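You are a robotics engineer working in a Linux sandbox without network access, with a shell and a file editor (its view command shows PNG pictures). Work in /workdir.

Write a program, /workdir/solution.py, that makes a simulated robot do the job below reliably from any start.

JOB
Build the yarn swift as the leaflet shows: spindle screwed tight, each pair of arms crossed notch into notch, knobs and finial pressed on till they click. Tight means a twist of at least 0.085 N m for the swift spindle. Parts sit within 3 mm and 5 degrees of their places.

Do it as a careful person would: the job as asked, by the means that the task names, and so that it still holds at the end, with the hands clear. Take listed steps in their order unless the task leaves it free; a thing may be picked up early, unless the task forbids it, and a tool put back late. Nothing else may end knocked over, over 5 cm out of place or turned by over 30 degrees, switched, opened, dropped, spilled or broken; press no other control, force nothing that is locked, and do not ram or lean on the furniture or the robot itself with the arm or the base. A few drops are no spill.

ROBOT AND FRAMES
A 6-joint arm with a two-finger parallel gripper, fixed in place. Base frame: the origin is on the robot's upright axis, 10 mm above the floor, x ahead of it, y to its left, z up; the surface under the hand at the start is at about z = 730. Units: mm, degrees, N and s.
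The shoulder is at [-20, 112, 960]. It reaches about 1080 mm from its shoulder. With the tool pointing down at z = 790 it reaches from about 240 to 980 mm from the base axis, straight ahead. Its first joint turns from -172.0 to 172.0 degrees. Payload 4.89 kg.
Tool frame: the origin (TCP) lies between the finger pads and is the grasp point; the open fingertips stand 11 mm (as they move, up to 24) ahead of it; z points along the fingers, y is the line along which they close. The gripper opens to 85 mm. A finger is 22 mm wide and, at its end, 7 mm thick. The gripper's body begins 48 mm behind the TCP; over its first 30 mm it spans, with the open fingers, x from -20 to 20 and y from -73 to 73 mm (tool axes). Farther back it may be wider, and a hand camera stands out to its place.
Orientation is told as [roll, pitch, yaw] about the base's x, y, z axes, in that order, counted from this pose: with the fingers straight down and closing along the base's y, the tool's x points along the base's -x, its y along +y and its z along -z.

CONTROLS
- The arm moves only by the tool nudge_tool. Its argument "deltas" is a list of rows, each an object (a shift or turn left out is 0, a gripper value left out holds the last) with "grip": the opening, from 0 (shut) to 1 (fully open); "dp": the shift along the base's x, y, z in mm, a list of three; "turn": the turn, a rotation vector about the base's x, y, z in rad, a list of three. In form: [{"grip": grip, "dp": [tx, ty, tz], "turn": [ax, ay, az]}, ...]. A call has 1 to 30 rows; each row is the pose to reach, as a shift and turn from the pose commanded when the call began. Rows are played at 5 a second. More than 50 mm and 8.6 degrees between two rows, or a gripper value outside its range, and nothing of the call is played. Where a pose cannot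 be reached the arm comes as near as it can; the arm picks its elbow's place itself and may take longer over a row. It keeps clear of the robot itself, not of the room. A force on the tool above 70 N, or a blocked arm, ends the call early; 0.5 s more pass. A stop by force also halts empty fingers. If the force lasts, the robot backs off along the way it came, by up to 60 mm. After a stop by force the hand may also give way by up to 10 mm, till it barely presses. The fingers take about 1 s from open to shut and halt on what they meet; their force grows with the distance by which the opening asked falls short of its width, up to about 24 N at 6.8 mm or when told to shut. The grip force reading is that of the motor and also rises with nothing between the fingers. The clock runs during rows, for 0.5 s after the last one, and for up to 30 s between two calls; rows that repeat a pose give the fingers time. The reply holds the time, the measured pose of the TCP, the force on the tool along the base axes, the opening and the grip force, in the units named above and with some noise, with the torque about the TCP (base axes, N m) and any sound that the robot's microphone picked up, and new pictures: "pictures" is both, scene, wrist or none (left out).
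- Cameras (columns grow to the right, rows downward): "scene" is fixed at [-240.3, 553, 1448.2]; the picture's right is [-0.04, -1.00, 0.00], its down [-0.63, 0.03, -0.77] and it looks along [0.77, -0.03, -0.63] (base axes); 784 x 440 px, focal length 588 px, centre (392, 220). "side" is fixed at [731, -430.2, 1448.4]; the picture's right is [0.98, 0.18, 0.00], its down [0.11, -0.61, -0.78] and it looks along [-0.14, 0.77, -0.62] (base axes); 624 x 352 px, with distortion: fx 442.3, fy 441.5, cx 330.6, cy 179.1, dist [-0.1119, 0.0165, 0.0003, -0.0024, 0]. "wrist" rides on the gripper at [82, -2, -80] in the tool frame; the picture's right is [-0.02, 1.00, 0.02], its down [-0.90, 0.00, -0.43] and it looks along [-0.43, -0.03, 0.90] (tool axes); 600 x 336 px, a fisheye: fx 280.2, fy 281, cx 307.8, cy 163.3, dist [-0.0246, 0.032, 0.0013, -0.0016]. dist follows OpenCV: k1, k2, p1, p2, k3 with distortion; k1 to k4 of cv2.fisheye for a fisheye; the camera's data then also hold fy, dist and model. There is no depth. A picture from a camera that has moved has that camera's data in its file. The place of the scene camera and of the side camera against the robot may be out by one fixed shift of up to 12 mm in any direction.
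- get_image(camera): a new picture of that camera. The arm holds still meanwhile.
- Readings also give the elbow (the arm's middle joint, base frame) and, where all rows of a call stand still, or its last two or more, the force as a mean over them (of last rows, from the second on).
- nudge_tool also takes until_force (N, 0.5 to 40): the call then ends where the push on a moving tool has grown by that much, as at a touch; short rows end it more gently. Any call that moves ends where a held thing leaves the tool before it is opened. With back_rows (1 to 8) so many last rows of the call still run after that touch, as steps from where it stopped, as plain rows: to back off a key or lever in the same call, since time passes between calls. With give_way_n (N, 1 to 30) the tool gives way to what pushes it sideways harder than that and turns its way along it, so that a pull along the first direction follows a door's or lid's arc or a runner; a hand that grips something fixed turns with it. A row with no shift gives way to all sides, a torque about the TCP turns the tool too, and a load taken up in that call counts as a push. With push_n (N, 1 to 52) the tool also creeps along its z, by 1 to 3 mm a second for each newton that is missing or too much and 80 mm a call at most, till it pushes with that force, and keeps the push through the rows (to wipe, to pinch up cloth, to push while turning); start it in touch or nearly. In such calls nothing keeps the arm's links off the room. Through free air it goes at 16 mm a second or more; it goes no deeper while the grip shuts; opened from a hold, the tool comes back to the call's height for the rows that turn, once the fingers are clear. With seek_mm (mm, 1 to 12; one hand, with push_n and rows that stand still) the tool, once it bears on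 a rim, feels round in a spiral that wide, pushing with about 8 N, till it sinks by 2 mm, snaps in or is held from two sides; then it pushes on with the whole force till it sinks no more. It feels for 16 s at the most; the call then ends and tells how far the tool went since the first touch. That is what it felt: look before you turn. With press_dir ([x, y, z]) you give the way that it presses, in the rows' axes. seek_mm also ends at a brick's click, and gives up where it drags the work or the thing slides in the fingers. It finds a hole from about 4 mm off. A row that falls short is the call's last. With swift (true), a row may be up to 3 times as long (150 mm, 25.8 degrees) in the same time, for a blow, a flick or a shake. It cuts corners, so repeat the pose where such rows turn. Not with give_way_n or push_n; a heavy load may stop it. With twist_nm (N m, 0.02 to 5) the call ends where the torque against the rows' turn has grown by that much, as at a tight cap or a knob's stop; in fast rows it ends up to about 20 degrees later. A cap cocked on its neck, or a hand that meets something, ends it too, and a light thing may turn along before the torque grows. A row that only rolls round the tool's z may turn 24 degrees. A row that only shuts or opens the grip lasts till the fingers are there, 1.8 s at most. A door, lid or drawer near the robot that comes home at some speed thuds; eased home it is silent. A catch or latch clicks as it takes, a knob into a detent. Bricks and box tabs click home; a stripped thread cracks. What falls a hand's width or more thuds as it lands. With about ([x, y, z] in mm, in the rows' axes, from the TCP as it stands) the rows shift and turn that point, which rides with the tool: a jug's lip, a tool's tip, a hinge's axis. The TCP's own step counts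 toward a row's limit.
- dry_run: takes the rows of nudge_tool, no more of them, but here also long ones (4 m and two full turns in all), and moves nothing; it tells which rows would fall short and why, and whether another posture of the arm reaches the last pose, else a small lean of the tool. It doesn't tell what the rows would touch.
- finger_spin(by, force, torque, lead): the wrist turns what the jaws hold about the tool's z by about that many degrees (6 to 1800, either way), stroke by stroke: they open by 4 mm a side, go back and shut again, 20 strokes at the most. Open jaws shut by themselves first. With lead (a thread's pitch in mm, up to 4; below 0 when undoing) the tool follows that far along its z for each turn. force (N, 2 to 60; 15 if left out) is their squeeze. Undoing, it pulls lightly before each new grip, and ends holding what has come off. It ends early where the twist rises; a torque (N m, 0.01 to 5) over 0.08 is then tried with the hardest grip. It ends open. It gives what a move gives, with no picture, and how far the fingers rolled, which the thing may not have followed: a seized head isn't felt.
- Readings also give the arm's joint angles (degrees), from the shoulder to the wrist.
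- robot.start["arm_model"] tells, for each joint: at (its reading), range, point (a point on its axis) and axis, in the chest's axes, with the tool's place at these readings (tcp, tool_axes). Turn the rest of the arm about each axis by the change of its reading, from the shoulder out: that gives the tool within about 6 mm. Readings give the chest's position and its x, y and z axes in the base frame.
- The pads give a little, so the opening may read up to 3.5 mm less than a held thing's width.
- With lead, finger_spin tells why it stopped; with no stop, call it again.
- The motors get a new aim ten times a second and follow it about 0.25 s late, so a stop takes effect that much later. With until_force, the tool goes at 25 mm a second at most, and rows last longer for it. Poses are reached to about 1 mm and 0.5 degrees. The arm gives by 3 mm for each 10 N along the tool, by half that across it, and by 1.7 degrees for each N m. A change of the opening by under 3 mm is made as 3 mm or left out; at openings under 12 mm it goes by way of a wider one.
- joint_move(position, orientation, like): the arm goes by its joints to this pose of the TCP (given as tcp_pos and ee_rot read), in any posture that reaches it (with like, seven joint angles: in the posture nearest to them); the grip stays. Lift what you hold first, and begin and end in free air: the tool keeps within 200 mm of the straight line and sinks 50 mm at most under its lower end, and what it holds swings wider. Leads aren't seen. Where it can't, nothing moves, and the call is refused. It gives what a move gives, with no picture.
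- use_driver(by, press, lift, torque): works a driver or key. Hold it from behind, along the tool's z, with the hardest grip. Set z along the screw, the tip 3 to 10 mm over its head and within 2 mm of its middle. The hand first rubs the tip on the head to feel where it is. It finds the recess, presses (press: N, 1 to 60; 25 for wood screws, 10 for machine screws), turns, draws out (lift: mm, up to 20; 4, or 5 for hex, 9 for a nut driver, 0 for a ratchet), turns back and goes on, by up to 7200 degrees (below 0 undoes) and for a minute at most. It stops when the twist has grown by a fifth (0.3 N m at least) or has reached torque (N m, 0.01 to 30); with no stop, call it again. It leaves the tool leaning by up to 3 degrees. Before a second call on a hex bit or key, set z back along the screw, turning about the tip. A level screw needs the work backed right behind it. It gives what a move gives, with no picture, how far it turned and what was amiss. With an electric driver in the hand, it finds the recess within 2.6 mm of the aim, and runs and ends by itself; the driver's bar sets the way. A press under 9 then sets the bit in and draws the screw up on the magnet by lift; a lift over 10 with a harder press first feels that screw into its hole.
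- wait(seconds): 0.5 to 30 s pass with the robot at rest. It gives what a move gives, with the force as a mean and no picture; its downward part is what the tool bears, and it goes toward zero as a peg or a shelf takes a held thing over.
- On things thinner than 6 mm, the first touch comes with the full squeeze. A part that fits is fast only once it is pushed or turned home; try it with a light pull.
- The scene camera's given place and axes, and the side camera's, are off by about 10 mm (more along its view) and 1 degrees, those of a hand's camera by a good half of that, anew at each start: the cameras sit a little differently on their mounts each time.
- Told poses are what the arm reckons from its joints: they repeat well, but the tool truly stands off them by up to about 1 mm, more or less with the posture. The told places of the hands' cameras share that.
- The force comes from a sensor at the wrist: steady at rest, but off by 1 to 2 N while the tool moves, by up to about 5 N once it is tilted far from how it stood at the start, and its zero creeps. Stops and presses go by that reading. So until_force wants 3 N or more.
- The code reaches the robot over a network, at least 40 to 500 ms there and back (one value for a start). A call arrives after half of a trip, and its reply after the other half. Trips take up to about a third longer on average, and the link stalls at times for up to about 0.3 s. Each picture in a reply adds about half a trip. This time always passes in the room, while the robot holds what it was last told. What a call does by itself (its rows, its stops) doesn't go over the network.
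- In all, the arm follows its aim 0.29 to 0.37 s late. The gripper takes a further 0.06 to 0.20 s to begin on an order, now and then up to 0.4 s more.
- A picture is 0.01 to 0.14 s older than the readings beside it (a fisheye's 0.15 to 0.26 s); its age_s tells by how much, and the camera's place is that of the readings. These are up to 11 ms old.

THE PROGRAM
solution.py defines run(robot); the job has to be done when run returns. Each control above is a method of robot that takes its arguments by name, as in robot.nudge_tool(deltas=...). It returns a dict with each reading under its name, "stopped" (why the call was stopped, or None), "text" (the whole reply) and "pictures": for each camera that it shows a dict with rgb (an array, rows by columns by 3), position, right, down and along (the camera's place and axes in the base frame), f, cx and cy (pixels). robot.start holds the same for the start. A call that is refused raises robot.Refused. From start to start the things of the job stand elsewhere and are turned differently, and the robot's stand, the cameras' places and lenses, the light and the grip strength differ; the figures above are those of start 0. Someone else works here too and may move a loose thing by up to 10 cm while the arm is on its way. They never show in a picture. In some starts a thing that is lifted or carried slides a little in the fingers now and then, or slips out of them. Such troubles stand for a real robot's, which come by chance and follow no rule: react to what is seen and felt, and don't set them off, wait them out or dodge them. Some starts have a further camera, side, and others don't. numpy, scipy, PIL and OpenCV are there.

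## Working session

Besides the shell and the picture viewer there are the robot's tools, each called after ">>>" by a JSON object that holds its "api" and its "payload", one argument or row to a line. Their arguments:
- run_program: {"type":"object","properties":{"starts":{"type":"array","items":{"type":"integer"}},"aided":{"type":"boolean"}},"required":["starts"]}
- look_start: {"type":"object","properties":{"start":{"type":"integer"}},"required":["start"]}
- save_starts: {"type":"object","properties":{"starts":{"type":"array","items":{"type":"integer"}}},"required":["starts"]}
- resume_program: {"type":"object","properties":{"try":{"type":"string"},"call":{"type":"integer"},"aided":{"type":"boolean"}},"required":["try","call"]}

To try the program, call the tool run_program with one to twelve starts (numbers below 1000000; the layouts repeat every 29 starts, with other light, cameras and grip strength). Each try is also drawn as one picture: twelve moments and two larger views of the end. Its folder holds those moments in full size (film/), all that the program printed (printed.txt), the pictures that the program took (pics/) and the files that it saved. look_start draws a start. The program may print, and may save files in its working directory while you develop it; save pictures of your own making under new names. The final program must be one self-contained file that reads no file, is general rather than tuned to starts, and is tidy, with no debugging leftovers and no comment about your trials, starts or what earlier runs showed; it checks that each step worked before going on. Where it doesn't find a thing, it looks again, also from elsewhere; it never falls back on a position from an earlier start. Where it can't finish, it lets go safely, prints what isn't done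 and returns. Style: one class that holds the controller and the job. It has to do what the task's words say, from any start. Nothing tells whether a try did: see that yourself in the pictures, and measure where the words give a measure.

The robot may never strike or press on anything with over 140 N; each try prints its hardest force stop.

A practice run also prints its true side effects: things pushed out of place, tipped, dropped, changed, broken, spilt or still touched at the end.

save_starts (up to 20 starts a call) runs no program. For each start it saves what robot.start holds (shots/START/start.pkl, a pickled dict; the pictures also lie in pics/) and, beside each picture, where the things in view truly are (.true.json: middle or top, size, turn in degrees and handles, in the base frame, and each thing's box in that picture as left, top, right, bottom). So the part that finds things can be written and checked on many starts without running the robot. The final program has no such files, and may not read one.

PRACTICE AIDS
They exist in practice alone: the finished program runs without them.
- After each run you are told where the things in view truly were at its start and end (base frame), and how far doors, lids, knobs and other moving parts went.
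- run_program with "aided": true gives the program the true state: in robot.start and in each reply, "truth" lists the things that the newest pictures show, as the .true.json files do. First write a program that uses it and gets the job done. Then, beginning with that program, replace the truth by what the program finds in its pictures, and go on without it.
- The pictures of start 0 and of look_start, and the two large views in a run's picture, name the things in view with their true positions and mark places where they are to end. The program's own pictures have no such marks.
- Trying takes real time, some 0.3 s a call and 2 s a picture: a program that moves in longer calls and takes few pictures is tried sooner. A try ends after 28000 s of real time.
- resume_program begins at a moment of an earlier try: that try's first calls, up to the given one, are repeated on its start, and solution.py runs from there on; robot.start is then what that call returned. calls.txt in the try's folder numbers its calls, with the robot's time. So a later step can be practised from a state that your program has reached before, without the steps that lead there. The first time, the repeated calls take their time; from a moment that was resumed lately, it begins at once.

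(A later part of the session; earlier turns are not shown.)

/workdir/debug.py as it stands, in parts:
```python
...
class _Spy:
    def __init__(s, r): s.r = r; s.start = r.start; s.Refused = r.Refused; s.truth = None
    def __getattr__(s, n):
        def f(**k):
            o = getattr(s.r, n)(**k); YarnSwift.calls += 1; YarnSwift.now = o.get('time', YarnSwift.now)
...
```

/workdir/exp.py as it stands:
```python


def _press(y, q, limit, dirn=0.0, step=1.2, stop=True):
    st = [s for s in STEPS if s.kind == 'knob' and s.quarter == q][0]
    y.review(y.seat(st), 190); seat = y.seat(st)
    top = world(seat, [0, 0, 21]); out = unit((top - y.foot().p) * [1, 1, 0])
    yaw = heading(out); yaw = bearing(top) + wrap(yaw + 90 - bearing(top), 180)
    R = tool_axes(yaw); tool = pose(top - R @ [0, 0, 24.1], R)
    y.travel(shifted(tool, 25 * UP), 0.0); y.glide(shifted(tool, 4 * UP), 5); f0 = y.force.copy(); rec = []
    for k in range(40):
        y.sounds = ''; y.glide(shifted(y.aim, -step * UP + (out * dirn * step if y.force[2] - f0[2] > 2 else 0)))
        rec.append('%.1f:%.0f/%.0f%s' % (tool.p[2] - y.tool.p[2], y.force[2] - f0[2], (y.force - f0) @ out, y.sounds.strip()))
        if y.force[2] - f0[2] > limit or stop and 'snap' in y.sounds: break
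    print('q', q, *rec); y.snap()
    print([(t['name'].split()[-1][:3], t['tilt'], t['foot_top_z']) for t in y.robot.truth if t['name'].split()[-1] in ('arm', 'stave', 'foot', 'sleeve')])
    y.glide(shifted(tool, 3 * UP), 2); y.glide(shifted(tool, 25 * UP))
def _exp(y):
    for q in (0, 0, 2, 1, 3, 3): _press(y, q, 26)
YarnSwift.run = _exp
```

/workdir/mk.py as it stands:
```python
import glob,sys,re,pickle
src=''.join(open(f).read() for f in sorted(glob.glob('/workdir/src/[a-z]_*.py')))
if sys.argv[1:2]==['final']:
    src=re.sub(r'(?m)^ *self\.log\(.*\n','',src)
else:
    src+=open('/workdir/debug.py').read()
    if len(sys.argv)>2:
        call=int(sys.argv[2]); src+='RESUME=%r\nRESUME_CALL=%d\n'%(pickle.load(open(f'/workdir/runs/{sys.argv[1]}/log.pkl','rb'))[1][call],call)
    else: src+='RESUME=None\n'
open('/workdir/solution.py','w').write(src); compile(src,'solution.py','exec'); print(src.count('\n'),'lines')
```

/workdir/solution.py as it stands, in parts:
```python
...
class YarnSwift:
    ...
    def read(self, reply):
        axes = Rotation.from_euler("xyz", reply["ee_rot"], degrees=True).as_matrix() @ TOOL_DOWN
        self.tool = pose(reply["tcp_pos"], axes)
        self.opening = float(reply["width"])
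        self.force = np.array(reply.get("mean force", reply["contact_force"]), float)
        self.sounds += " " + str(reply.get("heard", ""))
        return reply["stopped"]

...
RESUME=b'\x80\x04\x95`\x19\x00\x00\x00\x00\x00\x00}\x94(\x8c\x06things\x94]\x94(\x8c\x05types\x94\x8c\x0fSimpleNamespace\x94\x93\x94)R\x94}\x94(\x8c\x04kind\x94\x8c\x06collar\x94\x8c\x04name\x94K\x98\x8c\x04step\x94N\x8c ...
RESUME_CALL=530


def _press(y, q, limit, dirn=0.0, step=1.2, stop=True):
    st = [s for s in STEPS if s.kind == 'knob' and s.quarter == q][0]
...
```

```bash
cd /workdir && cat src/d_motion.py src/e_vision.py src/f_find.py
```

```text
class YarnSwift:
    """Drives the robot, keeps track of the things on the table, and builds the swift."""

    def __init__(self, robot):
        self.robot = robot
        self.names = itertools.count()
        self.things = []
        self.held = None
        self.sounds = ""
        self.view = None
        self.mount = pose(np.zeros(3), np.eye(3))
        self.calibrated = False
        self.scale, self.table, self.top = 1.0, TABLE_HEIGHT, None
        self.cross_yaw = 0.0
        self.setbacks = 0
        scene = robot.start["pictures"]["scene"]
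        eye, sight = np.array(scene["position"]), np.array(scene["along"])
        self.facing = bearing(eye + sight * (self.table - eye[2]) / sight[2])
        self.read(robot.start)
        self.aim = self.tool

    # Moving: "aim" is the pose that was commanded, "tool" the one that was measured.

    def read(self, reply):
        axes = Rotation.from_euler("xyz", reply["ee_rot"], degrees=True).as_matrix() @ TOOL_DOWN
        self.tool = pose(reply["tcp_pos"], axes)
        self.opening = float(reply["width"])
        self.force = np.array(reply.get("mean force", reply["contact_force"]), float)
        self.sounds += " " + str(reply.get("heard", ""))
        return reply["stopped"]

    def play(self, poses, opening=None, touch=None):
        """Runs through poses, one to a row. True if that ended at a touch of the given force."""
        for first in range(0, len(poses), 30):
            part = poses[first:first + 30]
            rows = [{"dp": (to.p - self.aim.p).tolist(), "turn": twist_of(to.R @ self.aim.R.T).tolist()}
                    for to in part]
            if opening is not None:
                rows[0]["grip"] = float(min(opening / FULL_OPENING, 1))
            guard = {"until_force": touch} if touch else {}
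            stopped = self.read(self.robot.nudge_tool(deltas=rows, **guard))
            if stopped and touch and "as was asked" in stopped:
                way = unit(part[-1].p - self.aim.p)
                reached = self.tool.p - GIVE * self.force
                self.aim = shifted(self.aim, way * (way @ (reached - self.aim.p)))
                return True
            if stopped:
                self.read(self.robot.wait(seconds=0.5))
                self.aim = self.tool
                raise Setback(stopped)
            self.aim = part[-1]
        return False

    def glide(self, to, step=12, touch=None):
        return self.play(straight(self.aim, to, step) + [to], touch=touch)

    def rise(self, height, step=12):
        self.glide(shifted(self.aim, height * UP), step)

    def grip(self, opening):
        self.play([self.aim], opening)

    def settle(self, to):
        """In free air, takes out what the tool stands off the pose that it was sent to."""
        for _ in range(3):
            shift, rotation = self.tool.p - self.aim.p, twist_of(self.tool.R @ self.aim.R.T)
            if np.linalg.norm(shift) < 1.2 and np.linalg.norm(rotation) < 0.016:
                self.aim = pose(self.aim.p + shift / 4, twist(rotation / 4) @ self.aim.R)
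                return
            self.read(self.robot.wait(seconds=0.5))
            self.aim = self.tool
            if np.linalg.norm(to.p - self.tool.p) > 15:
                raise Setback("the arm fell short of its aim")
            self.glide(to, 5)

    def travel(self, to, opening=None):
        """Goes to a pose through free air."""
        stations = self.route(to, max(self.opening, opening or 0))
        poses = []
        for a, b in zip(stations, stations[1:]):
            poses += curve(a, b, 30, 7)
            poses += poses[-1:] * 2
        self.play(poses, opening)
        self.settle(to)
        self.check_hold()

    def in_hand(self, tool=None):
        """The held thing in the base frame; self.held has its pose in the tool's frame."""
        return moved(self.held, compose(tool or self.tool, self.held))

    def tool_for(self, place):
        return compose(place, inverse(self.held))

    def check_hold(self):
        if self.held and self.opening < self.held.width / 2:
            raise Setback(f"the {self.held.kind} has left the fingers")

    # Seeing: outlines of the known shapes are laid over the hand camera's pictures.

    def snap(self):
        self.view = self.view_of(self.robot.get_image(camera="wrist")["pictures"]["wrist"])
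        return self.view

    def view_of(self, picture):
        axes = np.c_[picture["right"], picture["down"], picture["along"]]
        view = Record(lens=picture, tool=self.tool, opening=self.opening,
                      held=[self.in_hand()] if self.held else [],
                      told=pose(picture["position"], Rotation.from_matrix(axes).as_matrix()),
                      image=picture["rgb"].astype(np.float32) @ OPPONENT)
        self.mount_camera(view)
        return view

    def mount_camera(self, view):
        """Gives a view the camera's corrected pose and the mask of pixels free of the hand."""
        camera = compose(view.told, self.mount)
        view.p, view.R = camera.p, camera.R
        rows, cols = view.image.shape[:2]
        free = np.zeros((rows, cols), np.uint8)
        cv2.circle(free, (cols // 2, rows // 2), int(0.46 * cols), 1, -1)
        for corners in hand_corners(view.opening)[:5].reshape(-1, 8, 3):
            pixels = project(view, view.tool.p + corners @ view.tool.R.T)
            cv2.fillConvexPoly(free, cv2.convexHull(np.int32(pixels.round())), 0)
        border = np.ones((7, 7) if self.calibrated else (31, 31), np.uint8)
        view.free = np.float32(cv2.erode(free, border))
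        view.free[[0, 1, 2, -3, -2, -1]] = 0

    @staticmethod
    def nearest_views(thing, views, count=4, share=0.3):
        points = world(thing, creases(thing.kind)[0][::5])
        showing = [v for v in views if sample(v.free, project(v, points)).mean() > share]
        return sorted(showing, key=lambda v: np.linalg.norm(v.p - middle(thing)))[:count]

    @staticmethod
    def outline(thing, view, others):
        """The points of a thing's contour that a view can show, in the thing's frame."""
        eye = local(thing, view.p)
        points, along, outward = contour(thing.kind, eye)
        places = world(thing, points)
        shown = ~screened(thing.kind, points, eye)
        whole = shown.sum()
        shown &= sample(view.free, project(view, places)) > 0.99
        sight = middle(thing) - view.p
        for other in others:
            offset = middle(other) - view.p
            miss = offset - sight * np.clip(offset @ sight / (sight @ sight), 0, 1)
            if shown.any() and np.linalg.norm(miss) < extent(other) + extent(thing):
                shown[shown] = ~screened(other.kind, local(other, places[shown]), local(other, view.p))
        return Record(points=points[shown], along=along[shown], outward=outward[shown],
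                      share=shown.sum() / max(whole, 1))

    @staticmethod
    def edges(thing, view, outline, reach):
        """For each outline point, the offset in pixels to the picture's edge and its strength."""
        places = world(thing, outline.points)
        pixels = project(view, places)
        slopes = np.stack([project(view, places + 0.1 * e) - pixels for e in np.eye(3)], 1) * 10
        tangent = unit(np.einsum("ni,nij->nj", outline.along @ thing.R.T, slopes))
        normal = tangent[:, ::-1] * [1, -1]
        steps = np.arange(-reach - 1.5, reach + 1.6, 0.5)
        across = pixels[:, None] + steps[:, None] * normal[:, None]
        left, right = (sample(view.image, across + way * tangent[:, None]) for way in (-0.75, 0.75))
        line = (left + right) / 2
        light = line[:, 2:-2, 0].mean(1, keepdims=True) + 30
        rise = np.linalg.norm(line[:, 4:] + line[:, 3:-1] - line[:, 1:-3] - line[:, :-4], axis=2) / 2 / light
        skew = np.linalg.norm(left - right, axis=2)[:, 2:-2] / light
        steps = steps[2:-2]
        clean = np.maximum(rise - 0.7 * skew, 0)
        clean[:, 1:-1] *= (rise[:, 1:-1] >= rise[:, 2:]) & (rise[:, 1:-1] > rise[:, :-2])
        clean[:, [0, -1]] = 0
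        best = np.clip((np.sqrt(clean) * np.exp(-0.5 * (steps / reach) ** 2)).argmax(1), 1, len(steps) - 2)
        each = np.arange(len(best))
        before, peak, after = (rise[each, best + k] for k in (-1, 0, 1))
        fine = np.clip((before - after) / np.minimum(before - 2 * peak + after, -1e-9), -1, 1)
        return Record(places=places, offset=steps[best] + fine / 4,
                      strength=np.clip((clean[each, best] - 0.02) / 0.08, 0, 1),
                      slope=np.einsum("nij,nj->ni", slopes, normal))

    def others(self, thing, more=()):
        return [t for t in (*self.things, *more) if t.name != thing.name]

    def outlines(self, thing, views):
        pairs = [(view, self.outline(thing, view, self.others(thing, view.held))) for view in views]
        return [(view, outline) for view, outline in pairs if len(outline.points) >= 6]

    def fit(self, guess, views, reaches, give=FLAT, frame=np.eye(3)):
        """A copy of a thing, moved till its outline lies on the pictures' edges."""
        thing = guess
        stray = np.zeros(6)
        basis = np.kron(np.eye(2), frame)
        stiffness = basis @ np.diag(np.r_[give[:3], np.radians(give[3:])] ** -2.0) @ basis.T
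        for count, reach in enumerate(reaches):
            if count % 3 == 0:
                outlines = self.outlines(thing, views)
            normal, pull, pivot = stiffness.copy(), -stiffness @ stray, middle(thing)
            for view, outline in outlines:
                found = self.edges(thing, view, outline, reach)
                slope = np.c_[found.slope, np.cross(found.places - pivot, found.slope)]
                weight = 0.2 * found.strength / (1 + (found.offset / (0.3 * reach)) ** 2)
                normal += slope.T @ (slope * weight[:, None])
                pull += slope.T @ (weight * found.offset)
            step = np.linalg.solve(normal, pull)
            stray += step
            thing = spun(thing, twist(step[3:]), pivot)
            thing.p += step[:3]
        return self.rate(thing, views)

    def rate(self, thing, views):
        """A copy of a thing with its score, the share of its outline that lies on edges."""
        proof = [np.zeros(4)]
        for view, outline in self.outlines(thing, views):
            found = self.edges(thing, view, outline, 2)
            slack = np.maximum(0.9, 0.6 * np.linalg.norm(found.slope, axis=1))
            proof.append(found.strength * np.exp(-(found.offset / slack) ** 2))
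        proof = np.concatenate(proof)
        thing = moved(thing, thing)
        thing.score, thing.shown = proof.mean(), len(proof) - 4
        return thing

    def colour(self, thing, views):
        """A thing's red, green and blue, taken just within its outline."""
        values = [np.zeros((1, 3))]
        for view, outline in self.outlines(thing, views):
            within = (outline.points - 3.5 * outline.outward)[outline.outward.any(1)]
            if len(within):
                values.append(sample(view.lens["rgb"], project(view, world(thing, within))))
        return np.median(np.concatenate(values), axis=0) + 1.0

    def calibrate(self, things, views, reaches):
        """Fits the camera's mount, the table's height and the parts' scale with the things' poses."""
        size = 8 + 6 * len(things)
        for reach in reaches:
            gives = [np.r_[4, 4, 4, np.radians([0.6] * 3), 0.1, 20]]
            for thing in things:
                give = LOOSE if thing.kind in ("spindle", "finial") else (20, 20, 0.02, 0.01, 0.01, 20)
                gives.append(np.r_[give[:3], np.radians(give[3:])])
            normal, pull = np.diag(np.concatenate(gives) ** -2.0), np.zeros(size)
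            pull[:6] = -normal[:6, :6] @ np.r_[self.mount.p, twist_of(self.mount.R)]
            anchors = [np.append(middle(thing)[:2], self.table) for thing in things]
            for k, (thing, anchor) in enumerate(zip(things, anchors)):
                index = np.r_[0:8, 8 + 6 * k:14 + 6 * k]
                near = [v for v in views if np.linalg.norm(v.p - anchor) < 470]
                for view, outline in self.outlines(thing, near):
                    found = self.edges(thing, view, outline, reach)
                    g, lever = found.slope, found.places - anchor
                    slope = np.c_[-g @ view.R, -np.cross(found.places - view.p, g) @ view.R,
                                  (lever * g).sum(1), g[:, 2], g, np.cross(lever, g)]
                    weight = 0.2 * found.strength / (1 + (found.offset / (0.3 * reach)) ** 2)
                    normal[np.ix_(index, index)] += slope.T @ (slope * weight[:, None])
                    pull[index] += slope.T @ (weight * found.offset)
            step = np.linalg.solve(normal, pull)
            self.mount = compose(self.mount, pose(step[:3], twist(step[3:6])))
            self.scale *= 1 + step[6]
            self.table += step[7]
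            for thing, anchor, own in zip(things, anchors, step[8:].reshape(-1, 6)):
                thing.p = anchor + (1 + step[6]) * twist(own[3:]) @ (thing.p - anchor) + own[:3] + step[7] * UP
                thing.R, thing.scale = twist(own[3:]) @ thing.R, self.scale
            for view in views:
                self.mount_camera(view)

    # Finding: the pictures are drawn as a plan of the table and searched for each shape.

    def resting(self, kind, rest, yaw, place):
        """A thing that rests on the table with its middle over a place."""
        thing = Record(kind=kind, name=next(self.names), step=None, p=np.zeros(3),
                       R=turn(UP, yaw) @ turn(*rest), scale=1.0 if kind == "leaflet" else self.scale)
        thing.p = np.append(place[:2] - middle(thing)[:2], self.table - lowest(thing))
        return thing

    @staticmethod
    def plan_of(views, centre, radius):
        ticks = np.arange(-radius, radius, PLAN_STEP)
        return Record(views=views, xs=centre[0] + ticks, ys=centre[1] + ticks, levels={})

    def level(self, plan, height):
        """The plan at a height over the table: its colours, and its edges as doubled angles."""
        height = 6 * round(height / 6)
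        if height not in plan.levels:
            shape = len(plan.xs), len(plan.ys)
            edges, colours = np.zeros(shape, np.complex64), np.zeros(shape + (3,), np.float32)
            total = np.full(shape, 1e-3, np.float32)
            for view in plan.views:
                rows = np.flatnonzero(np.abs(plan.xs - view.p[0]) < 440)
                cols = np.flatnonzero(np.abs(plan.ys - view.p[1]) < 440)
                if min(len(rows), len(cols)) < 3:
                    continue
                window = slice(rows[0], rows[-1] + 1), slice(cols[0], cols[-1] + 1)
                points = np.stack(np.broadcast_arrays(plan.xs[rows, None], plan.ys[cols], self.table + height), -1)
                pixels = project(view, points)
                seamless = cv2.morphologyEx(view.lens["rgb"], cv2.MORPH_CLOSE, np.ones((3, 3), np.uint8))
                seen = sample(cv2.GaussianBlur(np.float32(seamless), (0, 0), 0.6) @ OPPONENT, pixels)
                rise = cv2.Sobel(seen, -1, 0, 1) + 1j * cv2.Sobel(seen, -1, 1, 0)
                doubled = (rise * rise).sum(2) / (4 * (seen[..., 0] + 30)) ** 2
                steep = (view.p[2] - self.table - height) / np.linalg.norm(points - view.p, axis=-1)
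                weight = (sample(view.free, pixels) > 0.99) * np.float32(np.maximum(steep, 0)) ** 10
                edges[window] += weight * doubled / (np.abs(doubled) + 0.08 ** 2)
                colours[window] += weight[..., None] * seen
                total[window] += weight
            plan.levels[height] = Record(edges=edges / total, colours=colours / total[..., None])
        return plan.levels[height]

    def unclaimed(self, plan):
        """The cells of a plan that lie on the table and that no known thing covers."""
        free = np.zeros((len(plan.xs), len(plan.ys)), np.uint8)

        def fill(points, value):
            cells = (points[:, 1::-1] - [plan.ys[0], plan.xs[0]]) / PLAN_STEP
            cv2.fillConvexPoly(free, cv2.convexHull(np.int32(cells.round())), value)

        fill(self.top, 1)
        for thing in self.things:
            points = world(thing, skin(thing.kind))
            if thing.kind == "leaflet":
                fill(np.r_[points, points + 500 * thing.R[:, 1]], 0)
            elif lowest(thing) < self.table + 25:
                fill(points, 0)
        return cv2.erode(free, np.ones((3, 3), np.uint8))

    @staticmethod
    def matches(plan, field, points, values, yaws, order, count):
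        """The best (match, yaw, place) of a pattern of points in a plan's field.

        The pattern's values turn along with it, by the given multiple of its yaw.
        """
        shape = [fft.next_fast_len(n + int(np.abs(points).max() / PLAN_STEP)) for n in field.shape]
        spectrum = fft.fft2(np.complex64(field), shape)
        best, best_yaw = np.full(field.shape, -np.inf), np.zeros(field.shape)
        for yaw in yaws:
            cells = np.round(-points @ turn(UP, yaw)[:2, :2].T / PLAN_STEP).astype(int)
            pattern = np.zeros(shape, np.complex64)
            np.add.at(pattern, tuple(cells.T), np.conj(values * np.exp(1j * order * np.radians(yaw))))
            match = fft.ifft2(spectrum * fft.fft2(pattern)).real[:field.shape[0], :field.shape[1]]
            best_yaw[match > best] = yaw
            best = np.maximum(best, match)
        peaks = np.argwhere(best == ndimage.maximum_filter(best, 9))
        peaks = peaks[np.argsort(-best[tuple(peaks.T)])[:count]]
        return [(best[i, j] / len(points), best_yaw[i, j], np.array([plan.xs[i], plan.ys[j]])) for i, j in peaks]

    def guesses(self, plan, kind, rest, count):
        """Likely poses of a thing that rests in the given way."""
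        model = self.resting(kind, rest, 0, np.zeros(2))
        eye = local(model, np.array([0.1, 0.1, 2500]))
        points, along, _ = contour(kind, eye)
        shown = ~screened(kind, points, eye)
        points, along = world(model, points[shown]), along[shown] @ model.R.T
        height = np.median(points[:, 2])
        level = np.abs(points[:, 2] - height) < 12
        points, along = points[level], along[level]
        field = self.level(plan, height - self.table).edges * self.unclaimed(plan)
        span = 180 if kind in ("arm", "rack", "sleeve") else 360
        yaws = [0] if kind in PROFILES and upright(model) else np.arange(0, span, min(20, 380 / extent(model)))
        field = ndimage.gaussian_filter(field, 1.0 if extent(model) > 60 else 0.4)
        values = (along[:, 1] - 1j * along[:, 0]) ** 2
        found = self.matches(plan, field, points[:, :2], values, yaws, 2, count)
        return [self.resting(kind, rest, yaw, place) for match, yaw, place in found if match > 0.08]

    def find_top(self, plan):
        """The corners of the table top, which is the widest field of one hue."""
        colours = self.level(plan, 0).colours
        hues = colours[..., 1:] / (colours[..., :1] + 1)
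        quarter = len(hues) // 4
        usual = np.median(hues[quarter:-quarter, quarter:-quarter], axis=(0, 1))
        alike = np.linalg.norm(hues - usual, axis=-1) < 0.3 * np.linalg.norm(usual)
        fields, _ = ndimage.label(ndimage.binary_opening(alike, iterations=8))
        cells = np.argwhere(fields == 1 + np.bincount(fields.ravel())[1:].argmax())
        return cv2.convexHull(np.int32(cells))[:, 0] * PLAN_STEP + [plan.xs[0], plan.ys[0]]

    def find_leaflet(self, plan, facing):
        """The leaflet stands where a long straight edge parts the table from a paler field."""
        colours = self.level(plan, 0).colours
        warmth = colours[..., 2] / (colours[..., 0] + 1)
        seen = colours[..., 0] > 5
        pale = np.clip(np.median(warmth[seen]) - warmth, 0, 0.4) * seen
        along = np.arange(-LEAFLET.half - 60, LEAFLET.half + 60, 4)
        points = np.array([(x, y) for x in (-20, -8, 8, 20) for y in along])
        within = (points[:, 0] > 0) & (np.abs(points[:, 1]) < LEAFLET.half)
        found = []
        yaws = facing + np.arange(-50, 50, 1.5)
        for _, yaw, place in self.matches(plan, pale, points, within - within.mean(), yaws, 0, 3):
            place = place + turn(UP, yaw)[:2, 0] * LEAFLET.side * np.cos(np.radians(LEAFLET.lean))
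            guess = self.resting("leaflet", (X, LEAFLET.lean), yaw - 90, place)
            views = self.nearest_views(guess, plan.views, 5, 0.15)
            guess = self.fit(guess, views, (8, 6, 4))
            slid = [self.rate(shifted(guess, way * guess.R[:, 0]), views)
                    for way in range(-360, 360, 3)]
            found.append(self.fit(max(slid, key=merit), views, (4, 3, 2)))
        return max(found, key=merit)

    def find_foot(self, plan):
        """Finds the foot, which tells the parts' scale and the table's height."""
        found = []
        for self.scale in (0.92, 0.97, 1.02, 1.07):
            found += [self.fit(guess, self.nearest_views(guess, plan.views), (8, 6, 4, 3, 2), (20, 20, 20, 0.1, 0.1, 1))
                      for guess in self.guesses(plan, "foot", (X, 0), 2)]
        foot = max(found, key=merit)
        self.scale, self.table = foot.scale, foot.p[2]
        return foot

    def examine(self, guess, views):
        """The best fit of a loose thing, tried also the other way round."""
        centre = middle(guess)
        starts = [guess]
        if guess.kind == "arm":
            starts.append(spun(guess, turn(guess.R[:, 0], 180), centre))
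        elif guess.kind in ("stave", "knob", "finial") and not upright(guess):
            yaws = (180,) if guess.kind == "stave" else (-30, 30, 180)
            starts += [spun(guess, turn(UP, yaw), centre) for yaw in yaws]
        elif guess.kind == "spindle" and not upright(guess):
            side = unit(np.cross(UP, guess.R[:, 2]))
            starts += [shifted(guess, way * side) for way in (-7, -4, -2, 2, 4, 7)]
        best = max((self.fit(start, views, (6, 5, 4, 3, 2, 2)) for start in starts), key=merit)
        if best.score > 0.2 and extent(best) > 50 and best.kind not in ("foot", "rack"):
            propped = self.fit(best, views, (5, 4, 3, 2, 2, 2), LOOSE)
            if propped.score > best.score + 0.06 and lowest(propped) > self.table - 2:
                return propped
        return best

    def plausible(self, thing, views):
        """Whether a fit has its part's tint and takes no other thing's room."""
        first, second, factor = TINTS.get(thing.kind, (0, 0, 0))
        colour = self.colour(thing, views)
        points = world(thing, skin(thing.kind))
        return thing.shown > 30 and colour[first] > factor * colour[second] and not any(
            inside(other.kind, local(other, points), -0.5).mean() > 0.3 for other in self.others(thing))

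    def all_of(self, kind):
        return [thing for thing in self.things if thing.kind == kind]

    def built(self, kind=None):
        return [thing for thing in self.things if thing.step and kind in (None, thing.kind)]

    def loose(self, kind):
        return [thing for thing in self.all_of(kind) if not thing.step]

    def missing(self, kind):
        return COUNTS[kind] - len(self.all_of(kind)) - bool(self.held and self.held.kind == kind)

    def note(self, thing):
        self.things = self.others(thing) + [thing]

    def search(self, plan, kinds=tuple(RESTS)):
        """Adds the missing things that a plan shows, and returns the doubtful finds."""
        doubtful = []
        for kind in filter(self.missing, kinds):
            guesses = self.racked() if kind == "stave" else []
            for rest in RESTS[kind]:
                guesses += self.guesses(plan, kind, rest, self.missing(kind) + min(10, 2 * len(plan.views)))
            found = [self.examine(guess, self.nearest_views(guess, plan.views)) for guess in guesses]
            for thing in sorted(found, key=merit, reverse=True):
                if self.missing(kind) and thing.score > 0.22 \
                        and self.plausible(thing, self.nearest_views(thing, plan.views)):
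                    (self.things if certain(thing) else doubtful).append(thing)
        return sorted(doubtful, key=merit, reverse=True)

    def racked(self):
        """Staves as they would stand in the rack."""
        staves = [self.resting("stave", (X, 0), 0, world(rack, slot * RACK.pitch * X))
                  for rack in self.all_of("rack") for slot in (-1.5, -0.5, 0.5, 1.5)]
        return [shifted(stave, RACK.floor * self.scale * UP) for stave in staves]
```

```bash
cd /workdir && cat src/g_plan.py src/h_track.py
```

```text
    # Planning: poses and paths are checked against points on the things' surfaces.

    def headroom(self, tool, opening, load=None):
        """How far the hand, and what it carries, stay over the table."""
        low = tool.p[2] + (hand_corners(opening) @ tool.R[2]).min()
        if load:
            low = min(low, lowest(moved(load, compose(tool, load))))
        return low - self.table

    def clearance(self, tool, opening, cloud, load=None):
        """How far the robot, and what it carries, stay off a cloud of points."""
        arm = posture(tool)
        if arm.slack < -0.05 or self.off_table(arm.limbs[0][0]):
            return -np.inf
        gap = hand_gap(tool, opening, cloud)
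        for a, b, radius in arm.limbs:
            bottom = min(a[2], b[2]) - radius
            gap = min(gap, bottom - self.table)
            offsets = cloud.compress(cloud[2] > bottom - gap, 1) - a[:, None]
            if offsets.size:
                offsets -= np.outer(b - a, np.clip((b - a) @ offsets / ((b - a) @ (b - a)), 0, 1))
                gap = min(gap, np.sqrt((offsets ** 2).sum(0).min()) - radius)
        return min(gap, gap_to(moved(load, compose(tool, load)), cloud)) if load else gap

    def off_table(self, point):
        """Whether a point is near the table's far edges, where walls may stand."""
        if self.top is None or apart(point, LINKS.base) < 520:
            return False
        return self.inset(point) < 90 and self.inset((point + LINKS.base) / 2) > 0

    def inset(self, point):
        return cv2.pointPolygonTest(np.float32(self.top), (float(point[0]), float(point[1])), True)

    def tightness(self, poses, opening, cloud):
        """A cost for how closely the hand passes things; infinite if it would touch them."""
        gap = np.inf
        for tool in poses:
            gap = min(gap, self.clearance(tool, opening, cloud))
            if gap < 0.7:
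                return np.inf
        return max(0, 9 - gap) ** 2 / 40

    def route(self, to, opening, care=1.0):
        """Stations from here to a pose: up, over the low things and round the tall ones, and down."""
        cloud = cloud_of(self.things)
        ends = [Record(tool=tool, at=station(tool), free={},
                       gap=np.clip(self.clearance(tool, opening, cloud, self.held) - 1, -3, 5 * care ** 2))
                for tool in (self.aim, to)]

        def margin(tool):
            ways = [apart(tool.p, end.tool.p) + 60 * np.linalg.norm(tool.R - end.tool.R) for end in ends]
            return min(care * TRAVEL_MARGIN, *(end.gap + care * way / 8 for end, way in zip(ends, ways)))

        def clear(a, b):
            return all(self.clearance(tool, opening, cloud, self.held) > margin(tool)
                       and self.headroom(tool, opening, self.held) > margin(tool)
                       for tool in curve(a, b, 14, 6))

        def judge(vias):
            for end, via in zip(ends, vias):
                if tuple(via) not in end.free:
                    end.free[tuple(via)] = clear(end.at, via)
                if not end.free[tuple(via)]:
                    return NOTHING
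            return (0, [ends[0].at, *vias, ends[1].at]) if clear(*vias) else NOTHING

        def length(*stations):
            return sum(span(a, b)[0] for a, b in zip(stations, stations[1:]))

        if apart(self.aim.p, to.p) < 30 and clear(ends[0].at, ends[1].at):
            return [ends[0].at, ends[1].at]
        for end in ends:
            least = max(0, CRUISE - self.headroom(end.tool, opening, self.held))
            end.vias = [end.at + [aside, -inward, least + up, aside, 0, 0]
                        for up in (0, 50, 110, 180, 260) for inward, aside in
                        ((0, 0), (50, 0), (120, 0), (220, 0), (340, 0), (60, 9), (60, -9))]
        options = [(length(ends[0].at, *vias, ends[1].at) + length(*vias) / 100, vias)
                   for vias in itertools.product(ends[0].vias, ends[1].vias)]
        stations = cheapest(options, judge)[1]
        if stations is None and care < 1:
            raise Setback("the hand has no free path")
        return stations or self.route(to, opening, 0.4)

    def pick_plan(self, thing, grasp, rise, cloud):
        """The cost of taking a thing with a grasp, and the poses and the opening for it."""
        def judge(option):
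            twin, tool, opening, way = option
            lifted = shifted(tool, rise * UP)
            hover = shifted(lifted, way * 50)
            if min(self.headroom(tool, width) for width in (opening, grasp.width)) < 1.0:
                return NOTHING
            poses = [tool] + straight(tool, lifted, 14) + straight(lifted, hover, 14)
            cost = self.tightness(poses, opening, cloud)
            load = moved(twin, inverse(grasp))
            if cost == np.inf or min(self.clearance(q, grasp.width, cloud, load) for q in poses[-4:]) < 0:
                return NOTHING
            return cost, Record(thing=twin, grasp=grasp, lifted=lifted, hover=hover, opening=opening)

        options = []
        for twin in twins(thing):
            tool = compose(twin, grasp)
            cost = strain(tool)
            ways = [(0, UP), (0.1, -tool.R[:, 2]), (0.5, unit(UP - 2 * unit(tool.R[:, 2] * [1, 1, 0])))]
            options += [(cost + more + further, (twin, tool, grasp.width + 2 * gap, way))
                        for more, gap in ((0, 9), (0.4, 4.5), (1.2, 2))
                        for further, way in (ways if lean(tool) > 20 else ways[:1])]
        return cheapest(options, judge)

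    def place_plan(self, places, rise, cloud, grasp):
        """The cost of lowering a thing by a height on to one of its places, and that place."""
        def judge(place):
            tool = compose(place, grasp)
            if self.headroom(tool, grasp.width) < 0.5:
                return NOTHING
            poses = [tool] + straight(tool, shifted(tool, rise * UP), 16)[::-1]
            return self.tightness(poses, grasp.width + RELEASE, cloud), place

        for place in places:
            beneath = (cloud[2] < lowest(place) + 1) & (apart(cloud.T, place.p) < extent(place) + 35)
            cloud = cloud.compress(~beneath, 1)
        options = [(max(strain(shifted(compose(twin, grasp), height * UP)) for height in (0, rise)), twin)
                   for place in places for twin in twins(place)]
        return cheapest(options, judge)

    def transfer_plan(self, thing, places=(), rise=0, more=()):
        """The cost and the plan of the best way to take a thing, and to set it on one of its places."""
        cloud, lift = cloud_of(self.others(thing, more)), self.lift_for(thing)

        def judge(grasp):
            if hand_gap(compose(thing, grasp), grasp.width + 16, cloud_of([thing])) < 5:
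                return NOTHING
            cost, plan = self.pick_plan(thing, grasp, lift, cloud)
            if plan and places:
                further, plan.place = self.place_plan(places, rise, cloud, grasp)
                cost += further
            return cost, plan

        return cheapest(grasps(thing), judge)

    def free_spots(self, thing):
        """Places on the table with room for a thing and for the hand, the handiest first."""
        cloud, foot = cloud_of(self.others(thing)), self.all_of("foot")
        rated = []
        for aside, radius in itertools.product(range(-40, 41, 4), range(510, 780, 35)):
            spot = polar(self.facing + aside, radius, self.table)
            room = min(apart(cloud.T, spot).min(), self.inset(spot) - 60,
                       *(apart(f.p, spot) - ARM.half * self.scale - 20 for f in foot))
            if room > 40:
                cramped = max(0, extent(thing) + 70 - room)
                rated.append((8 * cramped + apart(spot, middle(thing)) + abs(radius - 620), spot))
        return [spot for _, spot in sorted(rated, key=lambda pair: pair[0])]

    def vantage(self, thing, distance, taken):
        """A tool pose that shows a thing well, from another side than the views taken."""
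        point, cloud = middle(thing), cloud_of(self.things)
        camera = compose(inverse(self.view.tool), self.view)
        opening = self.opening if self.held else FULL_OPENING

        def judge(tool):
            if min(self.clearance(tool, opening, cloud, self.held),
                   self.headroom(tool, opening, self.held) - 30) < 25:
                return NOTHING
            hiding = self.others(thing, [self.in_hand(tool)] if self.held else [])
            return 3 * (1 - self.outline(thing, moved(self.view, compose(tool, camera)), hiding).share), tool

        options = []
        for farther, slant, yaw in itertools.product((0, 60, 130), (14, 30, 48), range(-180, 180, 30)):
            axes = tool_axes(bearing(point) + yaw, 14 - slant)
            sight = axes @ turn(Y, -14) @ UP
            tool = pose(point - (distance + farther) * sight - axes @ camera.p, axes)
            alike = sum(max(0, 1 - angle(sight, point - view.p) / 45) for view in taken)
            way = np.linalg.norm(tool.p - self.aim.p) / 1500 + np.linalg.norm(tool.R - self.aim.R) / 12
            options.append((strain(tool) + farther / 150 + abs(slant - 34) / 60 + 2 * alike + way, tool))
        return cheapest(options, judge)[1]

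    def look(self, thing, count=2, distance=200):
        """Views of a thing from several sides."""
        views = []
        for _ in range(count):
            tool = self.vantage(thing, distance, views)
            if tool is None:
                raise Setback(f"the {thing.kind} can't be looked at")
            self.travel(tool, None if self.held else FULL_OPENING)
            views.append(self.snap())
        return views

    # Keeping track of where everything is.

    def survey(self, aside=0, slant=0):
        """Views of the whole table from above."""
        views, cloud = [], cloud_of(self.things)
        way = 1 if bearing(self.tool.p) < self.facing else -1
        for radius, count, pitch in ((470, 5, 12), (630, 7, 12), (790, 7, 0)):
            for toward in self.facing + aside + way * np.linspace(-40, 40, count):
                poses = [pose(polar(toward, radius + 3 * slant, self.table + height),
                              tool_axes(toward, pitch - slant)) for height in (290, 330)]
                poses = [tool for tool in poses if self.clearance(tool, FULL_OPENING, cloud) > 25]
                if poses:
                    self.travel(poses[0], None if self.held else FULL_OPENING)
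                    views.append(self.snap())
            way = -way
        return views

    def table_plan(self, views):
        return self.plan_of(views, polar(self.facing, 680, 0), 700)

    def explore(self):
        """Finds the things on the table, and calibrates the hand camera on them."""
        self.things, self.top = [], None
        views = self.survey(3 * self.setbacks)
        plan = self.table_plan(views)
        self.top = self.find_top(plan)
        self.things = [self.find_foot(plan)]
        self.calibrate(self.things, views, (5, 4, 3, 2, 2))
        self.search(self.table_plan(views), ("rack", "arm"))
        self.calibrated = True
        self.calibrate(self.things, views, (4, 3, 2, 2))
        if len(self.things) < 3:
            raise Setback("the parts were not found")
        plan = self.table_plan(views)
        self.note(self.find_leaflet(plan, self.facing))
        self.search(plan)
        close = self.look(self.foot(), 5, 190)
        self.update(close, self.foot())
        firm = [thing for thing in self.things if thing.kind in ("foot", "arm", "ring", "collar", "knob")]
        self.calibrate(firm, views + close, (5, 4, 3, 2, 2, 2))
        self.things = firm
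        plan = self.table_plan(views + close)
        self.note(self.find_leaflet(plan, self.facing))
        self.look_closer(self.search(plan))

    def foot(self):
        if self.missing("foot"):
            self.hunt("foot")
        return self.all_of("foot")[0]

    def look_closer(self, doubtful):
        for kind in RESTS:
            for guess in [thing for thing in doubtful if thing.kind == kind][:2]:
                if self.missing(kind) and self.vantage(guess, 200, []):
                    self.search(self.plan_of(self.look(guess), middle(guess), 200))

    def hunt(self, kind):
        """Looks for a missing thing all over the table."""
        for aside, slant in ((0, 0), (6, 22), (-6, 12)):
            self.look_closer(self.search(self.table_plan(self.survey(aside, slant))))
            if not self.missing(kind):
                return
        if not self.loose(kind):
            raise Setback(f"no {kind} is to be seen")

    def update(self, views, subject):
        """Fits the loose things that new views show anew, and looks for those that have gone."""
        gone = []
        for thing in [t for t in self.things if not t.step and t.kind != "leaflet"]:
            near = [view for view in self.nearest_views(thing, views, 5, 0.5)
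                    if np.linalg.norm(view.p - thing.p) < 480]
            wanted = thing.name == subject.name or thing.kind == "foot" and apart(thing.p, subject.p) < 5
            if wanted:
                fitted = self.examine(thing, views)
            elif certain(self.rate(thing, near)):
                continue
            else:
                fitted = self.fit(thing, near, (5, 4, 3, 2))
            if certain(fitted):
                self.note(fitted)
            elif refuted(fitted) or thing.name == subject.name:
                self.things = self.others(thing)
                gone.append(thing)
        self.search(self.plan_of(views, middle(subject), 300))
        for thing in gone:
            if self.missing(thing.kind):
                self.look_closer(self.search(self.plan_of(self.look(thing, 3, 310), middle(thing), 350)))

    def review(self, subject, distance=200):
        """Looks at a thing, or at a place on the swift, and brings what is known up to date."""
        views = self.look(subject, 2, distance)
        self.update(views, subject)
        if subject.step:
            self.gauge(views)
        return views

    def gauge(self, views):
        """Measures where the swift stands, how its cross is turned and how its staves lean."""
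        foot = self.foot()
        for spindle in self.built("spindle"):
            for thing in self.built():
                self.note(shifted(thing, (foot.p - spindle.p) * [1, 1, 0]))
        arms = [self.rate(arm, views) for arm in self.built("arm")]
        if not arms:
            return
        arm, fits = max(arms, key=lambda thing: thing.shown), []
        for yaw in sorted(np.arange(-45, 45, 2.5), key=abs):
            fits.append(self.fit(spun(arm, turn(UP, yaw), foot.p), views, (6, 4, 3, 2), SEATED))
            if fits[-1].score > 0.55:
                break
        best = max(fits, key=merit)
        yaw = wrap(heading(best.R[:, 0]) - heading(arm.R[:, 0])) * certain(best)
        self.cross_yaw += yaw
        for thing in self.built():
            self.note(spun(thing, turn(UP, yaw), foot.p))
        for thing in self.built("arm") + self.built("stave"):
            near = [view for view in views if np.linalg.norm(view.p - middle(thing)) < 330]
            fitted = self.fit(thing, near, (5, 4, 3, 2), SEATED)
            if certain(fitted):
                self.note(fitted)
```

```bash
cd /workdir && cat src/i_job.py
```

```text
    # Where the parts belong.

    def nominal(self, step, cross_yaw):
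        """A step's part at its place on an ideal swift."""
        axes = turn(UP, cross_yaw + 90 * step.quarter)
        out = ARM.reach * (step.kind in ("stave", "knob"))
        place = Record(kind=step.kind, name=next(self.names), step=step, scale=self.scale, R=axes,
                       p=self.foot().p + self.scale * (step.seat * UP + out * axes[:, 0]))
        notch_down = step.kind == "arm" and step.quarter
        return spun(place, turn(axes[:, 0], 180), middle(place)) if notch_down else place

    def seat(self, step):
        """A step's part at its place on the swift as it stands."""
        place = self.nominal(step, self.cross_yaw)
        if step.kind == "stave":
            marks = [hole for arm in self.built("arm") for hole in holes(arm)]
        else:
            marks = [world(stave, bounds("stave")[1] * UP) for stave in self.built("stave")]

        def nearest(point):
            return min(marks, key=lambda mark: apart(mark, point))

        if step.kind in ("stave", "knob"):
            return shifted(place, (nearest(place.p) - place.p) * [1, 1, 0])
        if step.kind == "arm" and marks:
            a, b = map(nearest, holes(place))
            place = spun(place, turn(UP, heading(a - b) - heading(place.R[:, 0])), place.p)
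            return shifted(place, np.clip((a + b) / 2 - place.p, -0.5, 0.5) * [1, 1, 0])
        return place

    def clearing(self, step):
        """The height over its seat at which a step's part is clear of the swift."""
        return (step.entry - step.seat) * self.scale + 20

    def choose_cross_yaw(self):
        """Turns the cross so that the hand gets at its ends, and at the parts that lie near it."""
        foot = self.foot()
        queue = sorted(self.others(foot), key=lambda thing: apart(middle(thing), foot.p))
        around = cloud_of([thing for thing in queue if thing.kind != "spindle"])

        def judge(yaw):
            seats = [self.nominal(step, yaw) for step in STEPS]
            cost = 0
            for count, seat in enumerate(seats):
                if seat.kind == "arm":
                    cost += max(0, 30 - gap_to(seat, around)) ** 2 / 40
                if seat.kind in ("stave", "knob"):
                    cloud = cloud_of(self.all_of("leaflet") + self.all_of("stave") + seats[:count])
                    judge_grasp = partial(self.place_plan, [seat], self.clearing(seat.step), cloud)
                    cost += min(12, cheapest(grasps(seat), judge_grasp)[0])
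                earlier = sum(other.kind == seat.kind for other in seats[:count])
                for thing in [t for t in queue if t.kind == seat.kind][earlier:earlier + 1]:
                    if count > 2 and apart(middle(thing), foot.p) < 260:
                        cost += min(12, self.transfer_plan(thing, more=seats[:count])[0])
            return cost, yaw

        return cheapest([(0, bearing(foot.p) + yaw) for yaw in range(-45, 45, 9)], judge)[1]

    # Handling parts.

    def lift_for(self, thing):
        """How far a thing has to go straight up to come free."""
        for step in STEPS:
            if step.kind == thing.kind and self.built("spindle") and apart(middle(thing), self.foot().p) < 10:
                return max(10, self.table + step.entry * self.scale - lowest(thing) - 30)
        return 25 if thing.kind == "stave" else 10

    def choose(self, step):
        """The part for a step, freshly measured."""
        def cost(thing):
            wrong_way = thing.kind == "arm" and thing.R[2] @ seat.R[2] < 0.7
            return 50 * wrong_way + min(20, self.transfer_plan(thing)[0]) + apart(middle(thing), seat.p) / 150

        for _ in range(4):
            seat = self.seat(step)
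            if self.missing(step.kind) and min(map(cost, self.loose(step.kind)), default=50) >= 20:
                self.hunt(step.kind)
            chosen = min(self.loose(step.kind), key=cost)
            self.review(chosen, 210)
            for thing in self.loose(step.kind):
                if thing.name == chosen.name and thing.R[2] @ chosen.R[2] > 0.7:
                    return thing
        raise Setback(f"the {step.kind} is not where it was seen")

    def fetch(self, step):
        """Takes a step's part in a grasp that fits its place; sets it down anew where that helps."""
        for _ in range(4):
            thing = self.choose(step)
            direct = self.transfer_plan(thing, [self.seat(step)], self.clearing(step))
            if thing.kind == "spindle" and not upright(thing):
                direct = NOTHING
            staged = self.staging_plan(thing) if direct[0] > 5 else NOTHING
            if direct[0] < staged[0] + 2.5:
                return self.pick(direct[1])
            if staged[1] is None:
                break
            self.pick(staged[1])
            self.set_down([staged[1].place])
        raise Setback(f"the hand can't get at the {step.kind}")

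    def staging_plan(self, thing):
        """A plan to move a thing to a free spot, upright if that can be done."""
        for places in self.stagings(thing):
            found = self.transfer_plan(thing, places, 30)
            if found[1]:
                return found
        return NOTHING

    def stagings(self, thing):
        """Lists of free places for a thing, the more useful way of resting first."""
        if thing.kind == "arm":
            ways = [((X, 90 * round(heading(thing.R[2, :0:-1]) / 90)), range(0, 180, 30))]
        else:
            ways = [((X, 0), [0])] * (thing.kind != "stave")
            ways += [(rest, (110, -110)) for rest in RESTS[thing.kind] if rest[0] is Y]
        spots = self.free_spots(thing)[:9:4]
        for rest, yaws in ways:
            yield [moved(thing, self.resting(thing.kind, rest, bearing(spot) + yaw, spot))
                   for spot in spots for yaw in yaws]

    def pick(self, plan):
        self.travel(plan.hover, plan.opening)
        thing = self.fit(plan.thing, [self.snap()], (6, 4, 3, 2), (1, 1, 0.2, 0.1, 0.1, 1))
        if refuted(thing):
            raise Setback(f"the {thing.kind} is no longer where it was seen")
        thing = thing if certain(thing) else plan.thing
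        tool = compose(thing, plan.grasp)
        lifted = shifted(tool, (plan.lifted.p - tool.p) * UP)
        touched = self.play(straight(self.aim, lifted, 5) + straight(lifted, tool, 3) + [tool], touch=6)
        if touched and self.tool.p[2] > tool.p[2] + 2.5:
            raise Setback(f"the fingers met something over the {thing.kind}")
        if touched:
            self.rise(1.5)
        self.grip(0)
        if abs(self.opening - plan.grasp.width) > 3:
            raise Setback(f"the fingers closed to {self.opening} mm on the {thing.kind}")
        self.held = centred(moved(thing, compose(inverse(self.tool), thing)))
        self.held.width, self.held.source = plan.grasp.width, thing
        self.things = self.others(thing)
        self.play(straight(self.aim, lifted, 5) + straight(lifted, plan.hover, 15))
        self.check_hold()

    def carry(self, places, rise):
        """Brings the held thing to a height over one of its places, and returns that place."""
        for _ in range(3):
            grasp = moved(self.held, inverse(self.held))
            place = self.place_plan(places, rise, cloud_of(self.things), grasp)[1]
            if place is None:
                raise Setback(f"the {self.held.kind} can't be set down as it is held")
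            self.travel(self.tool_for(shifted(place, rise * UP)))
            if not self.has_slid():
                break
        return place

    def has_slid(self):
        """Looks at the held thing, and corrects its pose if it has moved in the fingers."""
        view, thing = self.snap(), self.in_hand()
        fitted = self.fit(thing, [view], (5, 4, 3, 2), (1.5, 0.3, 1.5, 0.3, 1.5, 0.3), self.tool.R)
        self.log("inhand", thing.kind, fitted.score, fitted.shown, (fitted.p - thing.p) @ self.tool.R, np.degrees(twist_of(fitted.R @ thing.R.T) @ self.tool.R))
        return False

    def lower(self, place, within=3.0):
        """Lowers the held thing on to a place, feeling about where it catches. True if it got there."""
        height = self.in_hand().p[2] - place.p[2] - 14
        for count in range(10):
            radius = min(1.2 * np.sqrt(count), 0.9 + count / 4)
            tried = shifted(place, turn(UP, 137.5 * count) @ X * radius)
            self.glide(self.tool_for(shifted(tried, height * UP)), 5)
            self.glide(self.tool_for(shifted(tried, -UP)), 3 if height > 25 else 1.5, touch=4)
            height = self.in_hand().p[2] - place.p[2]
            self.log("lower", count, self.in_hand().p - place.p, self.force)
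            if height < within:
                return True
            height += 3
        return False

    def let_go(self, place, rise):
        """Opens the fingers and lifts them off a thing that is now at a place."""
        thing, height = moved(place, self.in_hand()), self.in_hand().p[2] - place.p[2]
        self.grip(self.held.width + RELEASE)
        self.held = None
        self.note(place if abs(height) < 3 else thing)
        self.rise(max(rise - height, 10), 15)

    def set_down(self, places):
        place = self.carry(places, 30 + 10 * (self.held.kind == "stave"))
        self.lower(place)
        self.let_go(place, 30)

    def press(self, depth):
        """Presses down in small steps till the part snaps home, and eases off. True if it did."""
        start, rest, self.sounds = self.aim, self.force[2], ""
        while "snap" not in self.sounds and start.p[2] - self.aim.p[2] < depth and self.force[2] - rest < 46:
            self.rise(-1.6)
            self.log("press", start.p[2] - self.tool.p[2], self.force, self.sounds.strip())
        self.glide(start, 3)
        return "snap" in self.sounds

    def press_from_above(self, thing, depth):
        """Presses a part home with the shut fingertips. True if it snapped."""
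        top, cloud = world(thing, bounds(thing.kind)[1] * UP), cloud_of(self.others(thing))
        poses = [pose(top - axes @ [-pitch / 4, 0, fingertip(0)], axes) for yaw in range(0, 360, 20)
                 for pitch in (0, -8, -16, -28) for axes in [tool_axes(bearing(top) + yaw, pitch)]]
        options = [(strain(shifted(tool, 25 * UP)) + lean(tool) / 10, tool) for tool in poses]
        tool = cheapest(options, lambda tool: (self.tightness([tool], 0.0, cloud), tool))[1]
        if tool is None:
            raise Setback(f"the hand can't press on the {thing.kind}")
        self.travel(shifted(tool, 25 * UP), 0.0)
        snapped = self.glide(shifted(tool, -depth / 2 * UP), 1.5, touch=4) and self.press(depth)
        self.glide(shifted(tool, 25 * UP))
        return snapped

    def screw(self, seat):
        """Turns the spindle, which stands on the stud, till it is tight."""
        bottom = self.tool_for(seat).p[2]
        self.held = None
        self.note(seat)
        for _ in range(7):
            stopped = self.read(self.robot.finger_spin(by=1800, force=20, torque=THREAD.torque, lead=THREAD.lead))
            self.aim = self.tool
            self.log("spin", self.tool.p[2] - bottom, stopped)
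            if stopped:
                break
        self.grip(45)
        self.rise(60)
        return "rose to the torque" in str(stopped)

    def confirm(self, step):
        """Checks by eye that a step's part sits at its place; if not, it counts as loose again."""
        views = self.review(self.seat(step), 190)
        thing = next(thing for thing in self.built() if thing.step is step)
        seat = moved(thing, self.seat(step))
        starts = [thing] + [shifted(seat, height * UP) for height in (0, 4.5, 9, 14, 18)]
        best = max((self.fit(start, views, (5, 4, 3, 2), (1.5, 1.5, 3, 2, 2, 2)) for start in starts), key=merit)
        off, tilt = np.linalg.norm(best.p - seat.p), angle(best.R[:, 2], seat.R[:, 2])
        self.log("confirm", best.score, best.shown, best.p - seat.p, tilt)
        if not refuted(best) and off < 2.8 and tilt < 5:
            return
        self.things = self.others(thing)
        if certain(best):
            best.step = None
            self.note(best)
        raise Setback(f"the {step.kind} is not at its place")

    def build(self, step):
        """Does one step of the leaflet."""
        if not any(thing.step is step for thing in self.things):
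            self.review(self.seat(step), 190)
            if not self.held:
                self.fetch(step)
            self.fasten(step)
        self.confirm(step)

    def fasten(self, step):
        rise = self.clearing(step)
        seat = self.carry([self.seat(step)], rise)
        if refuted(self.fit(self.foot(), [self.view], (3, 2), SEATED)):
            raise Setback("the foot is no longer where it was seen")
        if step.kind == "spindle":
            if not self.lower(shifted(seat, THREAD.length * self.scale * UP), 1.8):
                raise Setback("the spindle did not go on to the stud")
            self.log("tight", self.screw(seat))
            return
        if not self.lower(seat) and self.in_hand().p[2] - seat.p[2] > rise - 27:
            raise Setback(f"the {step.kind} did not go on")
        snapped = step.kind == "knob" and self.press(28)
        self.let_go(seat, rise)
        if step.kind in ("knob", "finial") and not snapped:
            self.log("snapped", self.press_from_above(seat, 28))

    def recover(self):
        """Lifts the hand clear after a setback."""
        if self.held and self.opening < self.held.width / 2:
            self.held = None
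        if not self.held:
            self.grip(self.opening + 8)
        self.glide(shifted(self.aim, 30 * UP), 5, touch=15)

    def persist(self, action, *arguments):
        """Does something, again after each setback. True if it was done."""
        for self.setbacks in range(5):
            try:
                if self.setbacks:
                    self.recover()
                action(*arguments)
                return True
            except (Setback, self.robot.Refused) as setback:
                print(f"Setback: {setback}.")
        return False

    def run(self):
        left = list(STEPS)
        if self.persist(self.explore):
            self.cross_yaw = self.choose_cross_yaw()
            while left and self.persist(self.build, left[0]):
                left.pop(0)
        self.travel(pose(polar(self.facing, 450, self.table + 420), tool_axes(self.facing)))
        print("Not done: " + ", ".join(step.label for step in left) if left else "The swift is built.")


def run(robot):
    YarnSwift(robot).run()
```

```bash
cd /workdir && python3 - <<'E'
s=open('debug.py').read()
s=s.replace("def __init__(s, r): s.r = r; s.start = r.start; s.Refused = r.Refused; s.truth = None",
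"def __init__(s, r):\n        s.r = r; s.start = dict(r.start); s.Refused = r.Refused; s.truth = r.start.get('truth')\n        if RESUME: s.start['pictures'] = dict(scene=dict(position=[0, 0, 1400], along=[.7, 0, -.7]))")
open('debug.py','w').write(s)
E
python3 mk.py 010_start0 530 && cat exp.py >> solution.py && grep -n "pop\|snap\|STEP" runs/010_start0/printed.txt | head -60
```

```text
1695 lines
3:[50 128] === STEP 0 spindle screwed tight cpu 48
16:[94 416] === STEP 1 bearing ring cpu 50
21:[120 492] === STEP 2 lower arm cpu 50
33:[157 586] === STEP 3 lower arm cpu 53
38:[183 670] === STEP 4 sleeve cpu 55
46:[213 741] === STEP 5 stave cpu 56
51:[236 798] === STEP 6 stave cpu 56
56:[259 855] === STEP 7 stave cpu 57
61:[282 911] === STEP 8 stave cpu 58
66:[305 971] === STEP 9 upper arm cpu 59
71:[329 1036] === STEP 10 upper arm cpu 61
76:[353 1101] === STEP 11 knob pressed on cpu 63
96:[389] !! nudge_tool snap None [732.2, 449.0, 958.1] 18.8
97:[389 1177] press 9.88 [ 3.   1.8 27.3] snap
99:[396 1189] === STEP 12 knob pressed on cpu 64
112:[424] !! nudge_tool pop None [498.9, 368.8, 959.5] 18.8
113:[424 1247] press 8.81 [-1.1  0.1 13.8] pop
114:[425 1248] press 9.91 [-1.9 -0.4 15.3] pop
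115:[426 1249] press 10.61 [-2.7 -0.8 17.4] pop
116:[427 1250] press 11.41 [-3.2 -1.1 19.9] pop
117:[428 1251] press 12.01 [-2.7 -1.1 22.8] pop
118:[429 1252] press 12.21 [-2.7 -1.4 25.1] pop
119:[430 1254] press 12.41 [-3.2 -1.5 27.6] pop
120:[431 1255] press 12.71 [-4.  -1.7 31.5] pop
121:[432 1256] press 13.01 [-5.  -2.2 33. ] pop
136:[452] !! nudge_tool snap None [500.9, 369.8, 974.7] 0.0
137:[452 1287] press 6.92 [-8.1 -2.9 38.5] snap
138:[454 1291] snapped True
140:[458 1299] === STEP 13 knob pressed on cpu 65
154:[486] !! nudge_tool snap None [579.1, 527.8, 957.4] 18.8
155:[486 1356] press 8.65 [ 1.2  1.2 19.1] snap
157:[493 1369] === STEP 14 knob pressed on cpu 66
169:[522] !! nudge_tool pop None [655.2, 293.4, 961.1] 18.8
170:[522 1437] press 7.37 [ 1.4  3.2 12.5] pop
171:[523] !! nudge_tool snap None [655.4, 293.4, 960.4] 18.8
172:[523 1439] press 8.07 [ 0.8  2.7 13.8] pop snap
174:[530 1451] === STEP 15 collar cpu 67
181:[557 1508] === STEP 16 finial pressed on cpu 68
190:[584] !! nudge_tool snap None [618.7, 411.1, 1017.3] 0.0
191:[584 1572] press 0.96 [ 0.1  0.  15.5] snap
192:[586 1575] snapped True
```

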